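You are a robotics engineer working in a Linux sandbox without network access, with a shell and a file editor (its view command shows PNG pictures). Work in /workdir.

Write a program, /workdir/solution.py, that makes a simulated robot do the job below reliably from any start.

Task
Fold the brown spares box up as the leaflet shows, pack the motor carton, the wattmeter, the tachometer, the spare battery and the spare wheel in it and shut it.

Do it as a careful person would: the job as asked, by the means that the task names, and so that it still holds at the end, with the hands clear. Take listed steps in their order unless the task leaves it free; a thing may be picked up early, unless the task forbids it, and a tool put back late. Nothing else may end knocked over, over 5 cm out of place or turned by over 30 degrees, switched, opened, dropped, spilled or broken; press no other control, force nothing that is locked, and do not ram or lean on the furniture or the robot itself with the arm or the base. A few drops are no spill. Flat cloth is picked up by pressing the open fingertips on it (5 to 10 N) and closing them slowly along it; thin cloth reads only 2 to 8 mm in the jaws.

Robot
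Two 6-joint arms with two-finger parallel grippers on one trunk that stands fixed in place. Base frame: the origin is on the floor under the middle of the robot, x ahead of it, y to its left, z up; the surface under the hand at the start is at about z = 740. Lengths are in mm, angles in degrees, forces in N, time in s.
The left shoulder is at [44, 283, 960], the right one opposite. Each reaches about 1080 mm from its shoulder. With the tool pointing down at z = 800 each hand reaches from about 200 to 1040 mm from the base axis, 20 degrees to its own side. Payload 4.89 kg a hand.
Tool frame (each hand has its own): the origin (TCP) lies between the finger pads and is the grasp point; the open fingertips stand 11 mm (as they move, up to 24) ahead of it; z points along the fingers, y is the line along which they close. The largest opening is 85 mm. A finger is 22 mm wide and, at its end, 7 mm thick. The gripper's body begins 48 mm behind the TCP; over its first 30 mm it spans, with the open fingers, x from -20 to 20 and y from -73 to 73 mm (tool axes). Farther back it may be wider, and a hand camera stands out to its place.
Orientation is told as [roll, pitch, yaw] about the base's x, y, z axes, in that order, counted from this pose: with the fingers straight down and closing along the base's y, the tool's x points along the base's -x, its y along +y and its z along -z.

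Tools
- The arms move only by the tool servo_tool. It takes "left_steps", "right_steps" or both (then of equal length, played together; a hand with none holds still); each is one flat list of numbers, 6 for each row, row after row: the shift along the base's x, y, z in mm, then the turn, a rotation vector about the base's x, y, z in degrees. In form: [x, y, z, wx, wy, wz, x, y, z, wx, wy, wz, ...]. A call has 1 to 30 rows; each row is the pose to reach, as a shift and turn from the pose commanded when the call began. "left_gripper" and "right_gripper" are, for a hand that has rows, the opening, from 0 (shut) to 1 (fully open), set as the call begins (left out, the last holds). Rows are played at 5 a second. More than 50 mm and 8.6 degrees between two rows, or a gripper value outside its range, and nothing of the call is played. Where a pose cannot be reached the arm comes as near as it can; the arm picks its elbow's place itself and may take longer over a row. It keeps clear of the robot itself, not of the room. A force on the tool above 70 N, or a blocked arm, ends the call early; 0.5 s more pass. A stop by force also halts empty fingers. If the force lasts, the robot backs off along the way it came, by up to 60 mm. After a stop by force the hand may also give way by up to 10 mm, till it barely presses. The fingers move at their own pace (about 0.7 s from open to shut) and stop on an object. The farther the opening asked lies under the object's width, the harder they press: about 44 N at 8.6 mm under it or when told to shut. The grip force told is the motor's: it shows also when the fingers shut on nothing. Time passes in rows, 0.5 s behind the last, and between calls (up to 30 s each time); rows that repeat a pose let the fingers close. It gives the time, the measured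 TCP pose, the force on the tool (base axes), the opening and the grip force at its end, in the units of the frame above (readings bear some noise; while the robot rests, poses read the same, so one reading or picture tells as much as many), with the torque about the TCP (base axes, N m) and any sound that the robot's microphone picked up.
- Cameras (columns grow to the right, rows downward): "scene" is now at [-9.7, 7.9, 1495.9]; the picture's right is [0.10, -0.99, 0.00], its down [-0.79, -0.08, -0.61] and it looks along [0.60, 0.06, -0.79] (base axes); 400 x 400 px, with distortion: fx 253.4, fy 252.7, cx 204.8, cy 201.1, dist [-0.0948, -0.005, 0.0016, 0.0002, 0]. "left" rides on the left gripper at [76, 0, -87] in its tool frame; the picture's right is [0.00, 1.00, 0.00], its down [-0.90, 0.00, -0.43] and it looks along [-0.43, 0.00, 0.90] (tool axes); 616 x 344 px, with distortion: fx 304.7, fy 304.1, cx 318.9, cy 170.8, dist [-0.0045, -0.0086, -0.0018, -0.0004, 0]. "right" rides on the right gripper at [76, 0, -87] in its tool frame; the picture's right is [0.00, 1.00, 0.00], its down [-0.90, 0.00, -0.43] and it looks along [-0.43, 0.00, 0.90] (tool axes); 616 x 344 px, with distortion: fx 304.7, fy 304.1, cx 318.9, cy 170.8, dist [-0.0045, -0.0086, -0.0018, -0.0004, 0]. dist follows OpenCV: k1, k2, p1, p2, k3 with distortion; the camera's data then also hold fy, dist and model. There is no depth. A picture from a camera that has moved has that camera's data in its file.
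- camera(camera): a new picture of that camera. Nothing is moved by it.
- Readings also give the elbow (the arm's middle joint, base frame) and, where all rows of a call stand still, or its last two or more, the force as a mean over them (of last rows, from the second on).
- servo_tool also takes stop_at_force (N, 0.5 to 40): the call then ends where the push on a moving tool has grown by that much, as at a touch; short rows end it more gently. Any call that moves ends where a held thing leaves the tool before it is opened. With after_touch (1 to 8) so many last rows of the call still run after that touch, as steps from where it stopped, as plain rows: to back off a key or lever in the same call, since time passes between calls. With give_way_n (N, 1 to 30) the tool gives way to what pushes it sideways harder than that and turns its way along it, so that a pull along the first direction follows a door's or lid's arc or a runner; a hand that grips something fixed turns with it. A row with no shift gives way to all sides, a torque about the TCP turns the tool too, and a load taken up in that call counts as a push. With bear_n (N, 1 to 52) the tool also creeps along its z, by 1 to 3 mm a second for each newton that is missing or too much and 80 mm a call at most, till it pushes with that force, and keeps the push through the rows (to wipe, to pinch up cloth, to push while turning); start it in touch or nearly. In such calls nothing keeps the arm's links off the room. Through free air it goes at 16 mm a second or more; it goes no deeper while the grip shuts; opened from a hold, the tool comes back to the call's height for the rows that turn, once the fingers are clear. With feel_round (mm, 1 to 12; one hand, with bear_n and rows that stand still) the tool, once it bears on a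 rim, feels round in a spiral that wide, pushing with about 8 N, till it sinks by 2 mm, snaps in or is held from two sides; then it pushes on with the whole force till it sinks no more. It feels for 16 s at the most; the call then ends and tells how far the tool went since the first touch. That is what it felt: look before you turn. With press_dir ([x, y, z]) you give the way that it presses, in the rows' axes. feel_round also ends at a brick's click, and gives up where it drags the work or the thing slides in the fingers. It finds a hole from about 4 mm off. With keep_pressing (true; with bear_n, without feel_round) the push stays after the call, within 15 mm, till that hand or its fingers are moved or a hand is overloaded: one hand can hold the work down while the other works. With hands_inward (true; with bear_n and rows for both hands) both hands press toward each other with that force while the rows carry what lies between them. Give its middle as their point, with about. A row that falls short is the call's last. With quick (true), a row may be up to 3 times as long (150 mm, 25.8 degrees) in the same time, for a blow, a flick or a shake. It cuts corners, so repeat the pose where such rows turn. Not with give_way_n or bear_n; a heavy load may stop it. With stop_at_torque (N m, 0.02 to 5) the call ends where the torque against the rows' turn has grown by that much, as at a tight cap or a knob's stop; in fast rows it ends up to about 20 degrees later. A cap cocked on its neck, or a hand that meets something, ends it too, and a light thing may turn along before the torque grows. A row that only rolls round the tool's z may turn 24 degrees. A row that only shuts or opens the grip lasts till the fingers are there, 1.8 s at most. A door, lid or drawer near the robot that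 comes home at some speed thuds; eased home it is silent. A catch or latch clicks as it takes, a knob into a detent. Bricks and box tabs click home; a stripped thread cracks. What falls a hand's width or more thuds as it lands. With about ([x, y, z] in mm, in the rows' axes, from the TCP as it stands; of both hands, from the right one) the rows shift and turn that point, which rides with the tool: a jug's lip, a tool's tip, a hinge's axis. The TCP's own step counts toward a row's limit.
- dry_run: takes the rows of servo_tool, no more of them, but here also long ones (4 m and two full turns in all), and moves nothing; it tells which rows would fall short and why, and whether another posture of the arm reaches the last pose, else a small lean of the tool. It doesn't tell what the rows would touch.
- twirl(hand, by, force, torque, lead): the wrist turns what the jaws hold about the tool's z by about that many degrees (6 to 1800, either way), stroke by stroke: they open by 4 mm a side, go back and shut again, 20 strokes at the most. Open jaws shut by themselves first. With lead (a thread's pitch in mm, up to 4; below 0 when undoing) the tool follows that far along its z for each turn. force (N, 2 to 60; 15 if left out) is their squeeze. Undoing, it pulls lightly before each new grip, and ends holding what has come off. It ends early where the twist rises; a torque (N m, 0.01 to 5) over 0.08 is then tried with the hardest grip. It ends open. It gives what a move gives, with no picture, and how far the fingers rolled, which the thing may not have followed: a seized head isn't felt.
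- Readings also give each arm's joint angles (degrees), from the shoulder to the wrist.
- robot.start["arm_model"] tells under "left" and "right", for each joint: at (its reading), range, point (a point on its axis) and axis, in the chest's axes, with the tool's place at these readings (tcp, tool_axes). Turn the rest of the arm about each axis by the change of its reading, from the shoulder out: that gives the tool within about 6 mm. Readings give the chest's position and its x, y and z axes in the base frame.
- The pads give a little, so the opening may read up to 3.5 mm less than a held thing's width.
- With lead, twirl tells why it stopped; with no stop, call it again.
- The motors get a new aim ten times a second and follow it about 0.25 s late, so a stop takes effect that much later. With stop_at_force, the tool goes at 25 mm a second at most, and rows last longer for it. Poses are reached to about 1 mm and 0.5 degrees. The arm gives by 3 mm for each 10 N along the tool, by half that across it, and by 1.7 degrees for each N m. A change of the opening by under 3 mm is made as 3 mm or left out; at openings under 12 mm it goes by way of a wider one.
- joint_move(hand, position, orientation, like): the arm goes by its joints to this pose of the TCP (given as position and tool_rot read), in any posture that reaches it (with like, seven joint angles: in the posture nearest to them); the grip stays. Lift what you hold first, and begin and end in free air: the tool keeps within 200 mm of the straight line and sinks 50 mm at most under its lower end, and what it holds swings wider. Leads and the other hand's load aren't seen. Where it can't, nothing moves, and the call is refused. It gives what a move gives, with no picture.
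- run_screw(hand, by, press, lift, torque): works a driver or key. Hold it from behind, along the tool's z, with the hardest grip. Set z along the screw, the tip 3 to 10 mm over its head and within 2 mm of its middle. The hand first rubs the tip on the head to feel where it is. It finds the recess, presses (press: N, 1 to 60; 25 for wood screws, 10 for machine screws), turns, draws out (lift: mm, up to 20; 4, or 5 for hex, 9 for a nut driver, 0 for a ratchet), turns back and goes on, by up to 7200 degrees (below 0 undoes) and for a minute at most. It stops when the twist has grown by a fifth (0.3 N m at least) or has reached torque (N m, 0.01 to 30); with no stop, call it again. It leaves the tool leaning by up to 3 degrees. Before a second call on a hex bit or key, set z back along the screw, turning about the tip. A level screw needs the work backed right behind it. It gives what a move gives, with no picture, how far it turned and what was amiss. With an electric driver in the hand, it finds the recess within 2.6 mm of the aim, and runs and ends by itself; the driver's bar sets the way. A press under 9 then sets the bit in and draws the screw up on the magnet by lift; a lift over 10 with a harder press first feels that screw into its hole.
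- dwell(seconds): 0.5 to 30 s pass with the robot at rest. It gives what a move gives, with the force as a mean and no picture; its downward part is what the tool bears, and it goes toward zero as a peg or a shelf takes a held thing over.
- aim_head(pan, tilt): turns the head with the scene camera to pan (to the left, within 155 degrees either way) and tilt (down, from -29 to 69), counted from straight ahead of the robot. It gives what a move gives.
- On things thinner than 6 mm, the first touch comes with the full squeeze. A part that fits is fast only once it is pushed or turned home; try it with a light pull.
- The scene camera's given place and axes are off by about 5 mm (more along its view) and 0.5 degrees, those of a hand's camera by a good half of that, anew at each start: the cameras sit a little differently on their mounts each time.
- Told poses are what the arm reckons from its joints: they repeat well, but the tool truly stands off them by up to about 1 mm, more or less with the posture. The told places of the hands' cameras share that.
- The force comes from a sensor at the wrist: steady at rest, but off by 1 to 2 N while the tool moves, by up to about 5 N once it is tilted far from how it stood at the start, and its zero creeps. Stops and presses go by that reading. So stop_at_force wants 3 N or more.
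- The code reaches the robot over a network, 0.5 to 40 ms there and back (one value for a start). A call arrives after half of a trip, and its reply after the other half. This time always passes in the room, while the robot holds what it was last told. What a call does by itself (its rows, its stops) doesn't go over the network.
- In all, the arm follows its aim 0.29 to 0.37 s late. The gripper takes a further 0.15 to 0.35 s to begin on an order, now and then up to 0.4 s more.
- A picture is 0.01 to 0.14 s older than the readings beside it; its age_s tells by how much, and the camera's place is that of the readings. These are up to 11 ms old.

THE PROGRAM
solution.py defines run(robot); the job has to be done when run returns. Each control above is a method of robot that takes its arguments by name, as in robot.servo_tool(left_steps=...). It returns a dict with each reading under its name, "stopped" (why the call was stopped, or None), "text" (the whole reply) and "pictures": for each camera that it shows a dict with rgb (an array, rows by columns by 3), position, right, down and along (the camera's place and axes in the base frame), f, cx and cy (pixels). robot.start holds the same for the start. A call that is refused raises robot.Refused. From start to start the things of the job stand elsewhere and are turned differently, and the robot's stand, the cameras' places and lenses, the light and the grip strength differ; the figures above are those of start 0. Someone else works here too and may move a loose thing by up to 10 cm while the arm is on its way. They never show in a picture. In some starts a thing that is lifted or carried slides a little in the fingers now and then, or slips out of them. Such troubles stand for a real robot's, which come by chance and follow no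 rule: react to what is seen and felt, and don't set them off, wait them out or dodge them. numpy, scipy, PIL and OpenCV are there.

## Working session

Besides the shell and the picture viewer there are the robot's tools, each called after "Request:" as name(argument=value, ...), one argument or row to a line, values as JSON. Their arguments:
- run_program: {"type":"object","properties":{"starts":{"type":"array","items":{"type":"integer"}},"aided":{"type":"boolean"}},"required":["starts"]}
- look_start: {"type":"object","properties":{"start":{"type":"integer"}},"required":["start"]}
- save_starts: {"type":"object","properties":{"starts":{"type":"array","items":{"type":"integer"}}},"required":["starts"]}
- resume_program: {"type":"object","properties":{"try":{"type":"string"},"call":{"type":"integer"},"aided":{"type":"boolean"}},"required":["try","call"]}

Start 0 reads:
time_s: 0.0
left_position: [510.4, 231.5, 1044.0]
left_tool_rot: [0.0, 0.0, -0.1]
left_contact_force: [0.0, 0.0, 0.0]
left_torque: [0.0, 0.0, 0.0]
left_opening: 85.1
left_grasp_force: 0.1
left_joint angles: [6.7, -1.3, 0.0, 106.0, 104.6, 90.0, 6.7]
left_elbow: [48.9, 414.1, 1385.0]
right_position: [602.2, -212.0, 1029.2]
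right_tool_rot: [0.0, 0.0, 0.0]
right_contact_force: [0.0, 0.0, 0.0]
right_torque: [0.0, 0.0, 0.0]
right_opening: 85.1
right_grasp_force: 0.0
right_joint angles: [7.7, 11.9, 0.0, 93.6, 105.5, 90.0, 7.7]
right_elbow: [146.0, -401.0, 1376.0]
chest position: [0.0, -0.2, 960.1]
chest axes: [[1.0, -0.0004, 0.0], [0.0004, 1.0, 0.0], [0.0, 0.0, 1.0]]
head pan, tilt: [5.9, 52.6]
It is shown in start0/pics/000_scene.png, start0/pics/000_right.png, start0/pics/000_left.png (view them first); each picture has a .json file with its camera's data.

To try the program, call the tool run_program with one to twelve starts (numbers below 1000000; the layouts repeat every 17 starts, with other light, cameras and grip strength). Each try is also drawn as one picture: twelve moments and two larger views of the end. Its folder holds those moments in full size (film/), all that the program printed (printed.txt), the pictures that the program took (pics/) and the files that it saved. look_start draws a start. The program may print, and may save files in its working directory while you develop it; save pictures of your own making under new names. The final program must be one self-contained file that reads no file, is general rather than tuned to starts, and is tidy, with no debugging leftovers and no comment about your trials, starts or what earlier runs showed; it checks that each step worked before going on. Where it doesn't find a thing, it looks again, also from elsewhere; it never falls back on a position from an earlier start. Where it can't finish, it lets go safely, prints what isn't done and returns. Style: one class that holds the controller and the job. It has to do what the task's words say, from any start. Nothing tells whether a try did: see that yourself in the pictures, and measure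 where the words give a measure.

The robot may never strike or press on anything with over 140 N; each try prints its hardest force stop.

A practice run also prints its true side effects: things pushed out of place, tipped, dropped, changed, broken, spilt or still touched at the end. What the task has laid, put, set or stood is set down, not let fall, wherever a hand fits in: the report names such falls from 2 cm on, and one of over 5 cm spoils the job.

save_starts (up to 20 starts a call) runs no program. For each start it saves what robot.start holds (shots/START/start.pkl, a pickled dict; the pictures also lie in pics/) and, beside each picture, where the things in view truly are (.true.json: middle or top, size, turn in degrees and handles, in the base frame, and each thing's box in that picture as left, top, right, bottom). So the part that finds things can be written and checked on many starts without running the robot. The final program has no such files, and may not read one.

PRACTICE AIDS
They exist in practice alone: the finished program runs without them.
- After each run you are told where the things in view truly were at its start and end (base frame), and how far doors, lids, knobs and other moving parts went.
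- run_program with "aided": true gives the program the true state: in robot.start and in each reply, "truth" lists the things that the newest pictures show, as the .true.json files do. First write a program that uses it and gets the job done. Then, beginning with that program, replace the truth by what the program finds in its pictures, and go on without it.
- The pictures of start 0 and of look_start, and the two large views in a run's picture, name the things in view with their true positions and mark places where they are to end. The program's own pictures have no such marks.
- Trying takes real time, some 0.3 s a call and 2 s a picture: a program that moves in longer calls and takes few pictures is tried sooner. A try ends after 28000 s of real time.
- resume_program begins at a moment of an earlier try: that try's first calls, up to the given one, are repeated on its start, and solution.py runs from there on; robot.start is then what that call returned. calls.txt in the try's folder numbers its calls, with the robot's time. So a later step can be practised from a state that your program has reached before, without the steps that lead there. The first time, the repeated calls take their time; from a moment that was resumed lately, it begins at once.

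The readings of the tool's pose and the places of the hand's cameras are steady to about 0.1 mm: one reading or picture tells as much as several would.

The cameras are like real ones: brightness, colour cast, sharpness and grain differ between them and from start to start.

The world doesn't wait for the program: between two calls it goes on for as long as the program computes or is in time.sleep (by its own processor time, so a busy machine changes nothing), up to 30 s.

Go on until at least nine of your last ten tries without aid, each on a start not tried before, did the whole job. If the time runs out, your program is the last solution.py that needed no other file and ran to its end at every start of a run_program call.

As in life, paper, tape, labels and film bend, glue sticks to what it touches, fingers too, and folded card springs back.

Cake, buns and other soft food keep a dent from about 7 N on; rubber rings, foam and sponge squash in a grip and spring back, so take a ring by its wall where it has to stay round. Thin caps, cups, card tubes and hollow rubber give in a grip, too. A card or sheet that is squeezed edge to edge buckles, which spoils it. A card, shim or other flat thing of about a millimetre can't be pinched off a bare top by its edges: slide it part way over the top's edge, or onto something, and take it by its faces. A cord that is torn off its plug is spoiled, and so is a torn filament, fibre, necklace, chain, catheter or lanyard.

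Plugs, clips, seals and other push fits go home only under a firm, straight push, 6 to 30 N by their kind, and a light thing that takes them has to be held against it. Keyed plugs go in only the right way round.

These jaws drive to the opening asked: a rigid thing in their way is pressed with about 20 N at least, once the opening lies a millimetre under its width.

```bash
cd /workdir; ls -laR . | head -50; cat start0/pics/*.json; nproc; free -g; python3 -c "import cv2, scipy, numpy; print(cv2.__version__, scipy.__version__, numpy.__version__)"
```

```text
.:
total 16
drwxr-xr-x  4 agent agent 4096 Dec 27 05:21 .
drwxr-xr-x 22 root  root  4096 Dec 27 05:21 ..
drwxr-xr-x  2 agent agent 4096 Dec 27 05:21 pics
drwxr-xr-x  3 agent agent 4096 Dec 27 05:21 start0

./pics:
total 8
drwxr-xr-x 2 agent agent 4096 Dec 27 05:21 .
drwxr-xr-x 4 agent agent 4096 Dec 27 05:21 ..

./start0:
total 12
drwxr-xr-x 3 agent agent 4096 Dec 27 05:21 .
drwxr-xr-x 4 agent agent 4096 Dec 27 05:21 ..
drwxr-xr-x 2 agent agent 4096 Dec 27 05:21 pics

./start0/pics:
total 832
drwxr-xr-x 2 agent agent   4096 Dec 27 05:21 .
drwxr-xr-x 3 agent agent   4096 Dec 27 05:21 ..
-rw-r--r-- 1 agent agent    276 Jan  1  1970 000_left.json
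-rw-r--r-- 1 agent agent 296484 Jan  1  1970 000_left.png
-rw-r--r-- 1 agent agent    277 Jan  1  1970 000_right.json
-rw-r--r-- 1 agent agent 255889 Jan  1  1970 000_right.png
-rw-r--r-- 1 agent agent    268 Jan  1  1970 000_scene.json
-rw-r--r-- 1 agent agent 273396 Jan  1  1970 000_scene.png
{"position": [433.2, 232.2, 1130.2], "right": [0.0006, 1.0, -0.0012], "down": [0.9026, -0.0001, 0.4305], "along": [0.4305, -0.0013, -0.9026], "f": 304.7, "cx": 318.9, "cy": 170.8, "fy": 304.1, "dist": [-0.0045, -0.0086, -0.0018, -0.0004, 0], "model": "radial", "age_s": 0.126}{"position": [526.7, -212.2, 1115.6], "right": [-0.0002, 1.0, -0.0009], "down": [0.9027, 0.0005, 0.4304], "along": [0.4304, -0.0008, -0.9026], "f": 304.7, "cx": 318.9, "cy": 170.8, "fy": 304.1, "dist": [-0.0045, -0.0086, -0.0018, -0.0004, 0], "model": "radial", "age_s": 0.131}{"position": [-9.7, 7.9, 1495.9], "right": [0.1032, -0.9947, 0.0], "down": [-0.79, -0.082, -0.6076], "along": [0.6043, 0.0627, -0.7943], "f": 253.4, "cx": 204.8, "cy": 201.1, "fy": 252.7, "dist": [-0.0948, -0.005, 0.0016, 0.0002, 0], "model": "radial", "age_s": 0.133}2
               total        used        free      shared  buff/cache   available
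Mem:               3           0           3           0           0           3
Swap:              0           0           0
4.12.0 1.16.1 2.3.5
```

View /workdir/start0/pics/000_scene.png

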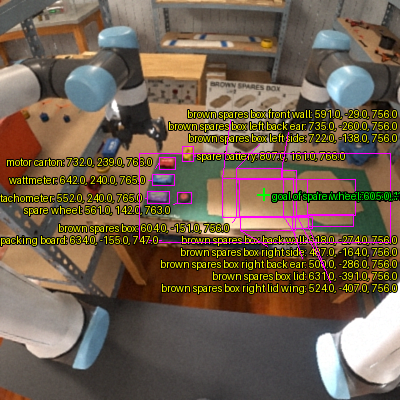

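View /workdir/start0/pics/000_right.png

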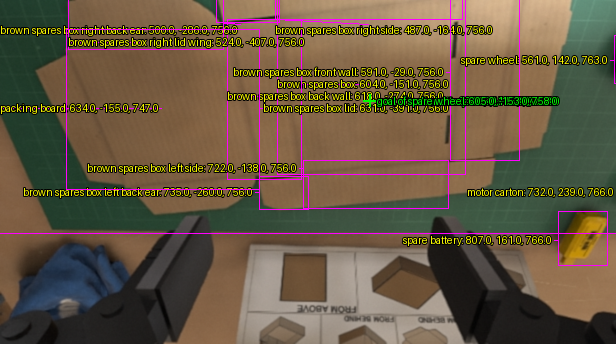

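View /workdir/start0/pics/000_left.png

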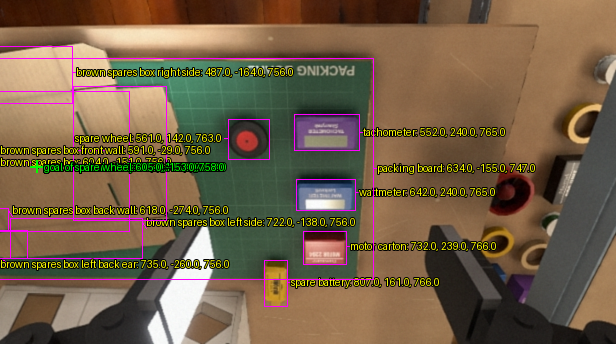

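Request:
save_starts(
  starts=[0,1,2,3,4,5,6,7,8,9,10,11,12,13,14,15,16],
)

```text
shots/0: start.pkl, pics/000_scene.true.json, pics/000_right.true.json, pics/000_left.true.json
shots/1: start.pkl, pics/000_scene.true.json, pics/000_right.true.json, pics/000_left.true.json
shots/2: start.pkl, pics/000_scene.true.json, pics/000_right.true.json, pics/000_left.true.json
shots/3: start.pkl, pics/000_scene.true.json, pics/000_right.true.json, pics/000_left.true.json
shots/4: start.pkl, pics/000_scene.true.json, pics/000_right.true.json, pics/000_left.true.json
shots/5: start.pkl, pics/000_scene.true.json, pics/000_right.true.json, pics/000_left.true.json
shots/6: start.pkl, pics/000_scene.true.json, pics/000_right.true.json, pics/000_left.true.json
shots/7: start.pkl, pics/000_scene.true.json, pics/000_right.true.json, pics/000_left.true.json
shots/8: start.pkl, pics/000_scene.true.json, pics/000_right.true.json, pics/000_left.true.json
shots/9: start.pkl, pics/000_scene.true.json, pics/000_right.true.json, pics/000_left.true.json
shots/10: start.pkl, pics/000_scene.true.json, pics/000_right.true.json, pics/000_left.true.json
shots/11: start.pkl, pics/000_scene.true.json, pics/000_right.true.json, pics/000_left.true.json
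shots/12: start.pkl, pics/000_scene.true.json, pics/000_right.true.json, pics/000_left.true.json
shots/13: start.pkl, pics/000_scene.true.json, pics/000_right.true.json, pics/000_left.true.json
shots/14: start.pkl, pics/000_scene.true.json, pics/000_right.true.json, pics/000_left.true.json
shots/15: start.pkl, pics/000_scene.true.json, pics/000_right.true.json, pics/000_left.true.json
shots/16: start.pkl, pics/000_scene.true.json, pics/000_right.true.json, pics/000_left.true.json
```

```bash
cd /workdir; ls -R shots/0; python3 -c "
import json
for c in ['scene','right','left']:
    d=json.load(open(f'shots/0/pics/000_{c}.true.json'))
    print(c)
    if isinstance(d,dict):
        for k,v in d.items(): print(k,v)
    else:
        for v in d: print(v)
import pickle
s=pickle.load(open('shots/0/start.pkl','rb'))
for k,v in s.items():
    if k!='pictures': print(k,v)
print({k:(v if k!='rgb' else v.shape) for k,v in s['pictures']['scene'].items()})
"
```

```text
shots/0:
pics
start.pkl

shots/0/pics:
000_left.json
000_left.png
000_left.true.json
000_right.json
000_right.png
000_right.true.json
000_scene.json
000_scene.png
000_scene.true.json
scene
time_s 0.0
things [{'name': 'brown spares box', 'centre': [604.0, -151.0, 756.0], 'size': [183.0, 193.0, 3.0], 'yaw': -174.0, 'tilt': 0, 'foot_top_z': [755.0, 758.0], 'box': [236, 178, 293, 217]}, {'name': 'motor carton', 'centre': [732.0, 239.0, 766.0], 'size': [60.0, 45.0, 23.0], 'yaw': -90.0, 'tilt': 0, 'foot_top_z': [755.0, 778.0], 'box': [159, 157, 175, 169]}, {'name': 'brown spares box inside', 'top': [605.0, -153.0, 758.0], 'size': [156.0, 156.0], 'yaw': -174.0}, {'name': 'wattmeter', 'centre': [642.0, 240.0, 765.0], 'size': [78.0, 42.0, 21.0], 'yaw': -90.0, 'tilt': 0, 'foot_top_z': [755.0, 776.0], 'box': [152, 174, 174, 185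]}, {'name': 'tachometer', 'centre': [552.0, 240.0, 765.0], 'size': [78.0, 42.0, 21.0], 'yaw': -90.0, 'tilt': 0, 'foot_top_z': [755.0, 776.0], 'box': [147, 191, 169, 203]}, {'name': 'spare battery', 'centre': [807.0, 161.0, 766.0], 'size': [88.0, 34.0, 22.0], 'yaw': -4.0, 'tilt': 0, 'foot_top_z': [755.0, 777.0], 'box': [182, 146, 193, 161]}, {'name': 'spare wheel', 'centre': [561.0, 142.0, 763.0], 'size': [52.0, 52.0, 17.0], 'yaw': -90.0, 'tilt': 0, 'foot_top_z': [755.0, 772.0], 'box': [177, 192, 191, 203]}, {'name': 'brown spares box back wall', 'centre': [618.0, -274.0, 756.0], 'moves': 'turns', 'axis': [-0.99, -0.11, 0.0], 'pivot': [615.0, -247.0, 756.0], 'now': -0.0, 'shut_open': [90.0, 0.0], 'box': [283, 179, 307, 216]}, {'name': 'packing board', 'centre': [634.0, -155.0, 747.0], 'size': [900.0, 340.0, 15.0], 'yaw': -90.0, 'tilt': 0, 'foot_top_z': [740.0, 755.0], 'box': [139, 153, 390, 242]}, {'name': 'brown spares box right side', 'centre': [487.0, -164.0, 756.0], 'moves': 'turns', 'axis': [-0.11, 0.99, 0.0], 'pivot': [513.0, -161.0, 756.0], 'now': 0.0, 'shut_open': [90.0, 0.0], 'box': [240, 216, 295, 230]}, {'name': 'brown spares box right back ear', 'centre': [500.0, -286.0, 756.0], 'handles': [[507.0, -308.0, 756.0]], 'moves': 'turns', 'axis': [-0.99, -0.11, 0.0], 'pivot': [496.0, -257.0, 756.0], 'now': 0.0, 'shut_open': [90.0, 0.0], 'box': [292, 217, 312, 228]}, {'name': 'brown spares box left side', 'centre': [722.0, -138.0, 756.0], 'moves': 'turns', 'axis': [0.11, -0.99, 0.0], 'pivot': [695.0, -141.0, 756.0], 'now': 0.0, 'shut_open': [90.0, 0.0], 'box': [236, 168, 282, 179]}, {'name': 'brown spares box left back ear', 'centre': [735.0, -260.0, 756.0], 'handles': [[727.0, -284.0, 756.0]], 'moves': 'turns', 'axis': [-0.99, -0.11, 0.0], 'pivot': [733.0, -231.0,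 756.0], 'now': 0.0, 'shut_open': [90.0, 0.0], 'box': [281, 170, 296, 179]}, {'name': 'brown spares box lid', 'centre': [631.0, -391.0, 756.0], 'moves': 'turns', 'axis': [-0.99, -0.11, 0.0], 'pivot': [621.0, -300.0, 756.0], 'now': 0.0, 'shut_open': [90.0, 0.0], 'box': [296, 179, 355, 215]}, {'name': 'brown spares box front wall', 'centre': [591.0, -29.0, 756.0], 'moves': 'turns', 'axis': [0.99, 0.11, 0.0], 'pivot': [594.0, -55.0, 756.0], 'now': -0.0, 'shut_open': [90.0, 0.0], 'box': [222, 178, 239, 217]}, {'name': 'brown spares box right lid wing', 'centre': [524.0, -407.0, 756.0], 'handles': [[509.0, -421.0, 756.0]], 'moves': 'turns', 'axis': [-0.11, 0.99, 0.0], 'pivot': [544.0, -401.0, 756.0], 'now': 0.0, 'shut_open': [90.0, 0.0], 'box': [308, 214, 353, 226]}]
right
time_s 0.0
things [{'name': 'brown spares box', 'centre': [604.0, -151.0, 756.0], 'size': [183.0, 193.0, 3.0], 'yaw': -174.0, 'tilt': 0, 'foot_top_z': [755.0, 758.0], 'box': [277, -6, 465, 174]}, {'name': 'motor carton', 'centre': [732.0, 239.0, 766.0], 'size': [60.0, 45.0, 23.0], 'yaw': -90.0, 'tilt': 0, 'foot_top_z': [755.0, 778.0], 'box': [621, 176, 643, 213]}, {'name': 'brown spares box inside', 'top': [605.0, -153.0, 758.0], 'size': [156.0, 156.0], 'yaw': -174.0}, {'name': 'wattmeter', 'centre': [642.0, 240.0, 765.0], 'size': [78.0, 42.0, 21.0], 'yaw': -90.0, 'tilt': 0, 'foot_top_z': [755.0, 776.0]}, {'name': 'tachometer', 'centre': [552.0, 240.0, 765.0], 'size': [78.0, 42.0, 21.0], 'yaw': -90.0, 'tilt': 0, 'foot_top_z': [755.0, 776.0]}, {'name': 'spare battery', 'centre': [807.0, 161.0, 766.0], 'size': [88.0, 34.0, 22.0], 'yaw': -4.0, 'tilt': 0, 'foot_top_z': [755.0, 777.0], 'box': [558, 211, 607, 265]}, {'name': 'spare wheel', 'centre': [561.0, 142.0, 763.0], 'size': [52.0, 52.0, 17.0], 'yaw': -90.0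, 'tilt': 0, 'foot_top_z': [755.0, 772.0], 'box': [614, 35, 643, 83]}, {'name': 'brown spares box back wall', 'centre': [618.0, -274.0, 756.0], 'moves': 'turns', 'axis': [-0.99, -0.11, 0.0], 'pivot': [615.0, -247.0, 756.0], 'now': -0.0, 'shut_open': [90.0, 0.0], 'box': [227, 19, 301, 179]}, {'name': 'packing board', 'centre': [634.0, -155.0, 747.0], 'size': [900.0, 340.0, 15.0], 'yaw': -90.0, 'tilt': 0, 'foot_top_z': [740.0, 755.0], 'box': [-6, -11, 643, 233]}, {'name': 'brown spares box right side', 'centre': [487.0, -164.0, 756.0], 'moves': 'turns', 'axis': [-0.11, 0.99, 0.0], 'pivot': [513.0, -161.0, 756.0], 'now': 0.0, 'shut_open': [90.0, 0.0], 'box': [275, -15, 462, 19]}, {'name': 'brown spares box right back ear', 'centre': [500.0, -286.0, 756.0], 'handles': [[507.0, -308.0, 756.0]], 'moves': 'turns', 'axis': [-0.99, -0.11, 0.0], 'pivot': [496.0, -257.0, 756.0], 'now': 0.0, 'shut_open': [90.0, 0.0], 'box': [216, -15, 279, 22]}, {'name': 'brown spares box left side', 'centre': [722.0, -138.0, 756.0], 'moves': 'turns', 'axis': [0.11, -0.99, 0.0], 'pivot': [695.0, -141.0, 756.0], 'now': 0.0, 'shut_open': [90.0, 0.0], 'box': [303, 160, 448, 208]}, {'name': 'brown spares box left back ear', 'centre': [735.0, -260.0, 756.0], 'handles': [[727.0, -284.0, 756.0]], 'moves': 'turns', 'axis': [-0.99, -0.11, 0.0], 'pivot': [733.0, -231.0, 756.0], 'now': 0.0, 'shut_open': [90.0, 0.0], 'box': [259, 176, 308, 209]}, {'name': 'brown spares box lid', 'centre': [631.0, -391.0, 756.0], 'moves': 'turns', 'axis': [-0.99, -0.11, 0.0], 'pivot': [621.0, -300.0, 756.0], 'now': 0.0, 'shut_open': [90.0, 0.0], 'box': [66, 29, 259, 189]}, {'name': 'brown spares box front wall', 'centre': [591.0, -29.0, 756.0], 'moves': 'turns', 'axis': [0.99, 0.11, 0.0], 'pivot': [594.0, -55.0, 756.0], 'now': -0.0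, 'shut_open': [90.0, 0.0], 'box': [450, -12, 519, 160]}, {'name': 'brown spares box right lid wing', 'centre': [524.0, -407.0, 756.0], 'handles': [[509.0, -421.0, 756.0]], 'moves': 'turns', 'axis': [-0.11, 0.99, 0.0], 'pivot': [544.0, -401.0, 756.0], 'now': 0.0, 'shut_open': [90.0, 0.0], 'box': [68, -12, 223, 49]}]
left
time_s 0.0
things [{'name': 'brown spares box', 'centre': [604.0, -151.0, 756.0], 'size': [183.0, 193.0, 3.0], 'yaw': -174.0, 'tilt': 0, 'foot_top_z': [755.0, 758.0], 'box': [-6, 91, 129, 231]}, {'name': 'motor carton', 'centre': [732.0, 239.0, 766.0], 'size': [60.0, 45.0, 23.0], 'yaw': -90.0, 'tilt': 0, 'foot_top_z': [755.0, 778.0], 'box': [303, 231, 346, 264]}, {'name': 'brown spares box inside', 'top': [605.0, -153.0, 758.0], 'size': [156.0, 156.0], 'yaw': -174.0}, {'name': 'wattmeter', 'centre': [642.0, 240.0, 765.0], 'size': [78.0, 42.0, 21.0], 'yaw': -90.0, 'tilt': 0, 'foot_top_z': [755.0, 776.0], 'box': [296, 179, 355, 210]}, {'name': 'tachometer', 'centre': [552.0, 240.0, 765.0], 'size': [78.0, 42.0, 21.0], 'yaw': -90.0, 'tilt': 0, 'foot_top_z': [755.0, 776.0], 'box': [294, 114, 359, 150]}, {'name': 'spare battery', 'centre': [807.0, 161.0, 766.0], 'size': [88.0, 34.0, 22.0], 'yaw': -4.0, 'tilt': 0, 'foot_top_z': [755.0, 777.0], 'box': [264, 260, 287, 306]}, {'name': 'spare wheel', 'centre': [561.0, 142.0, 763.0], 'size': [52.0, 52.0, 17.0], 'yaw': -90.0, 'tilt': 0, 'foot_top_z': [755.0, 772.0], 'box': [228, 119, 269, 159]}, {'name': 'brown spares box back wall', 'centre': [618.0, -274.0, 756.0], 'moves': 'turns', 'axis': [-0.99, -0.11, 0.0], 'pivot': [615.0, -247.0, 756.0], 'now': -0.0, 'shut_open': [90.0, 0.0], 'box': [-6, 208, 8, 231]}, {'name': 'packing board', 'centre': [634.0, -155.0, 747.0], 'size': [900.0, 340.0, 15.0], 'yaw': -90.0, 'tilt':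 0, 'foot_top_z': [740.0, 755.0], 'box': [-6, 58, 373, 279]}, {'name': 'brown spares box right side', 'centre': [487.0, -164.0, 756.0], 'moves': 'turns', 'axis': [-0.11, 0.99, 0.0], 'pivot': [513.0, -161.0, 756.0], 'now': 0.0, 'shut_open': [90.0, 0.0], 'box': [-6, 46, 72, 103]}, {'name': 'brown spares box right back ear', 'centre': [500.0, -286.0, 756.0], 'handles': [[507.0, -308.0, 756.0]], 'moves': 'turns', 'axis': [-0.99, -0.11, 0.0], 'pivot': [496.0, -257.0, 756.0], 'now': 0.0, 'shut_open': [90.0, 0.0]}, {'name': 'brown spares box left side', 'centre': [722.0, -138.0, 756.0], 'moves': 'turns', 'axis': [0.11, -0.99, 0.0], 'pivot': [695.0, -141.0, 756.0], 'now': 0.0, 'shut_open': [90.0, 0.0], 'box': [10, 218, 142, 258]}, {'name': 'brown spares box left back ear', 'centre': [735.0, -260.0, 756.0], 'handles': [[727.0, -284.0, 756.0]], 'moves': 'turns', 'axis': [-0.99, -0.11, 0.0], 'pivot': [733.0, -231.0, 756.0], 'now': 0.0, 'shut_open': [90.0, 0.0], 'box': [-6, 230, 27, 258]}, {'name': 'brown spares box lid', 'centre': [631.0, -391.0, 756.0], 'moves': 'turns', 'axis': [-0.99, -0.11, 0.0], 'pivot': [621.0, -300.0, 756.0], 'now': 0.0, 'shut_open': [90.0, 0.0]}, {'name': 'brown spares box front wall', 'centre': [591.0, -29.0, 756.0], 'moves': 'turns', 'axis': [0.99, 0.11, 0.0], 'pivot': [594.0, -55.0, 756.0], 'now': -0.0, 'shut_open': [90.0, 0.0], 'box': [73, 86, 166, 220]}, {'name': 'brown spares box right lid wing', 'centre': [524.0, -407.0, 756.0], 'handles': [[509.0, -421.0, 756.0]], 'moves': 'turns', 'axis': [-0.11, 0.99, 0.0], 'pivot': [544.0, -401.0, 756.0], 'now': 0.0, 'shut_open': [90.0, 0.0]}]
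stopped None
text time_s: 0.0
left_position: [510.4, 231.5, 1044.0]
left_tool_rot: [0.0, 0.0, -0.1]
left_contact_force: [0.0, 0.0, 0.0]
left_torque: [0.0, 0.0, 0.0]
left_opening: 85.1
left_grasp_force: 0.1
left_joint angles: [6.7, -1.3, 0.0, 106.0, 104.6, 90.0, 6.7]
left_elbow: [48.9, 414.1, 1385.0]
right_position: [602.2, -212.0, 1029.2]
right_tool_rot: [0.0, 0.0, 0.0]
right_contact_force: [0.0, 0.0, 0.0]
right_torque: [0.0, 0.0, 0.0]
right_opening: 85.1
right_grasp_force: 0.0
right_joint angles: [7.7, 11.9, 0.0, 93.6, 105.5, 90.0, 7.7]
right_elbow: [146.0, -401.0, 1376.0]
chest position: [0.0, -0.2, 960.1]
chest axes: [[1.0, -0.0004, 0.0], [0.0004, 1.0, 0.0], [0.0, 0.0, 1.0]]
head pan, tilt: [5.9, 52.6]
time_s 0.0
left_position [510.4, 231.5, 1044.0]
left_tool_rot [0.0, 0.0, -0.1]
left_contact_force [0.0, 0.0, 0.0]
left_torque [0.0, 0.0, 0.0]
left_opening 85.1
left_grasp_force 0.1
left_joint angles [6.7, -1.3, 0.0, 106.0, 104.6, 90.0, 6.7]
left_elbow [48.9, 414.1, 1385.0]
right_position [602.2, -212.0, 1029.2]
right_tool_rot [0.0, 0.0, 0.0]
right_contact_force [0.0, 0.0, 0.0]
right_torque [0.0, 0.0, 0.0]
right_opening 85.1
right_grasp_force 0.0
right_joint angles [7.7, 11.9, 0.0, 93.6, 105.5, 90.0, 7.7]
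right_elbow [146.0, -401.0, 1376.0]
chest position [0.0, -0.2, 960.1]
chest axes [[1.0, -0.0004, 0.0], [0.0004, 1.0, 0.0], [0.0, 0.0, 1.0]]
head pan, tilt [5.9, 52.6]
arm_model {'left': {'at': [6.75, -1.34, 0.0, 105.97, 104.62, 89.98, 6.69], 'range': [[-170.0, 170.0], [-95.0, 112.0], [0.0, 0.0], [2.0, 164.0], [-66.0, 273.0], [-170.0, 170.0], [-175.0, 175.0]], 'point': [[60.0, 420.0, 0.0], [43.8, 283.0, 0.0], [43.8, 283.0, 0.0], [49.3, 414.2, 424.9], [426.0, 369.7, 325.8], [411.1, 243.5, 325.8], [510.3, 231.8, 225.8]], 'axis': [[0.0, 0.0, -1.0], [0.1175, 0.9931, 0.0], [0.0, 0.0, 0.0], [0.1175, 0.9931, 0.0], [-0.1175, -0.9931, 0.0], [0.9931, -0.1175, -0.0002], [0.0003, 0.0003, 1.0]], 'slides': [False, False, False, False, False, False, False], 'tcp': [510.3, 231.7, 83.8], 'tool_axes': [[-1.0, 0.0009, 0.0003], [0.0009, 1.0, -0.0003], [-0.0003, -0.0003, -1.0]]}, 'right': {'at': [7.66, 11.89, 0.0, 93.59, 105.48, 90.01, 7.66], 'range': [[-170.0, 170.0], [-95.0, 112.0], [0.0, 0.0], [2.0, 164.0], [-66.0, 273.0], [-170.0, 170.0], [-175.0, 175.0]], 'point': [[60.0, -420.0, 0.0], [41.6, -283.2, 0.0], [41.6, -283.2, 0.0], [145.9, -401.4, 415.9], [520.3, -351.0, 311.2], [503.3, -225.1, 311.2], [602.4, -211.8, 211.2]], 'axis': [[0.0, 0.0, 1.0], [-0.1334, 0.9911, 0.0], [0.0, 0.0, 0.0], [-0.1334, 0.9911, 0.0], [0.1334, -0.9911, 0.0], [-0.9911, -0.1334, 0.0001], [0.0, -0.0001, -1.0]], 'slides': [False, False, False, False, False, False, False], 'tcp': [602.4, -211.8, 69.2], 'tool_axes': [[-1.0, 0.0, 0.0], [0.0, 1.0, -0.0001], [0.0, -0.0001, -1.0]]}}
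{'position': array([  -9.7,    7.9, 1495.9]), 'right': array([ 0.1032, -0.9947,  0.    ]), 'down': array([-0.79  , -0.082 , -0.6076]), 'along': array([ 0.6043,  0.0627, -0.7943]), 'f': 253.4, 'cx': 204.8, 'cy': 201.1, 'fy': 252.7, 'dist': array([-0.0948, -0.005 ,  0.0016,  0.0002,  0.    ]), 'model': 'radial', 'age_s': 0.133, 'rgb': (400, 400, 3)}
```

```bash
cd /workdir; python3 -c "
import cv2, numpy as np
ims=[cv2.imread(f'shots/{i}/pics/000_scene.png') for i in range(17)]
ims.append(np.zeros_like(ims[0]))
cv2.imwrite('pics/all_scene_a.png',np.vstack([np.hstack(ims[r*3:r*3+3]) for r in range(3)]))
cv2.imwrite('pics/all_scene_b.png',np.vstack([np.hstack(ims[9+r*3:9+r*3+3]) for r in range(3)]))
cv2.imwrite('pics/s0.png',cv2.resize(ims[0],None,fx=3,fy=3,interpolation=cv2.INTER_CUBIC))
"
```

```text
(no output)
```

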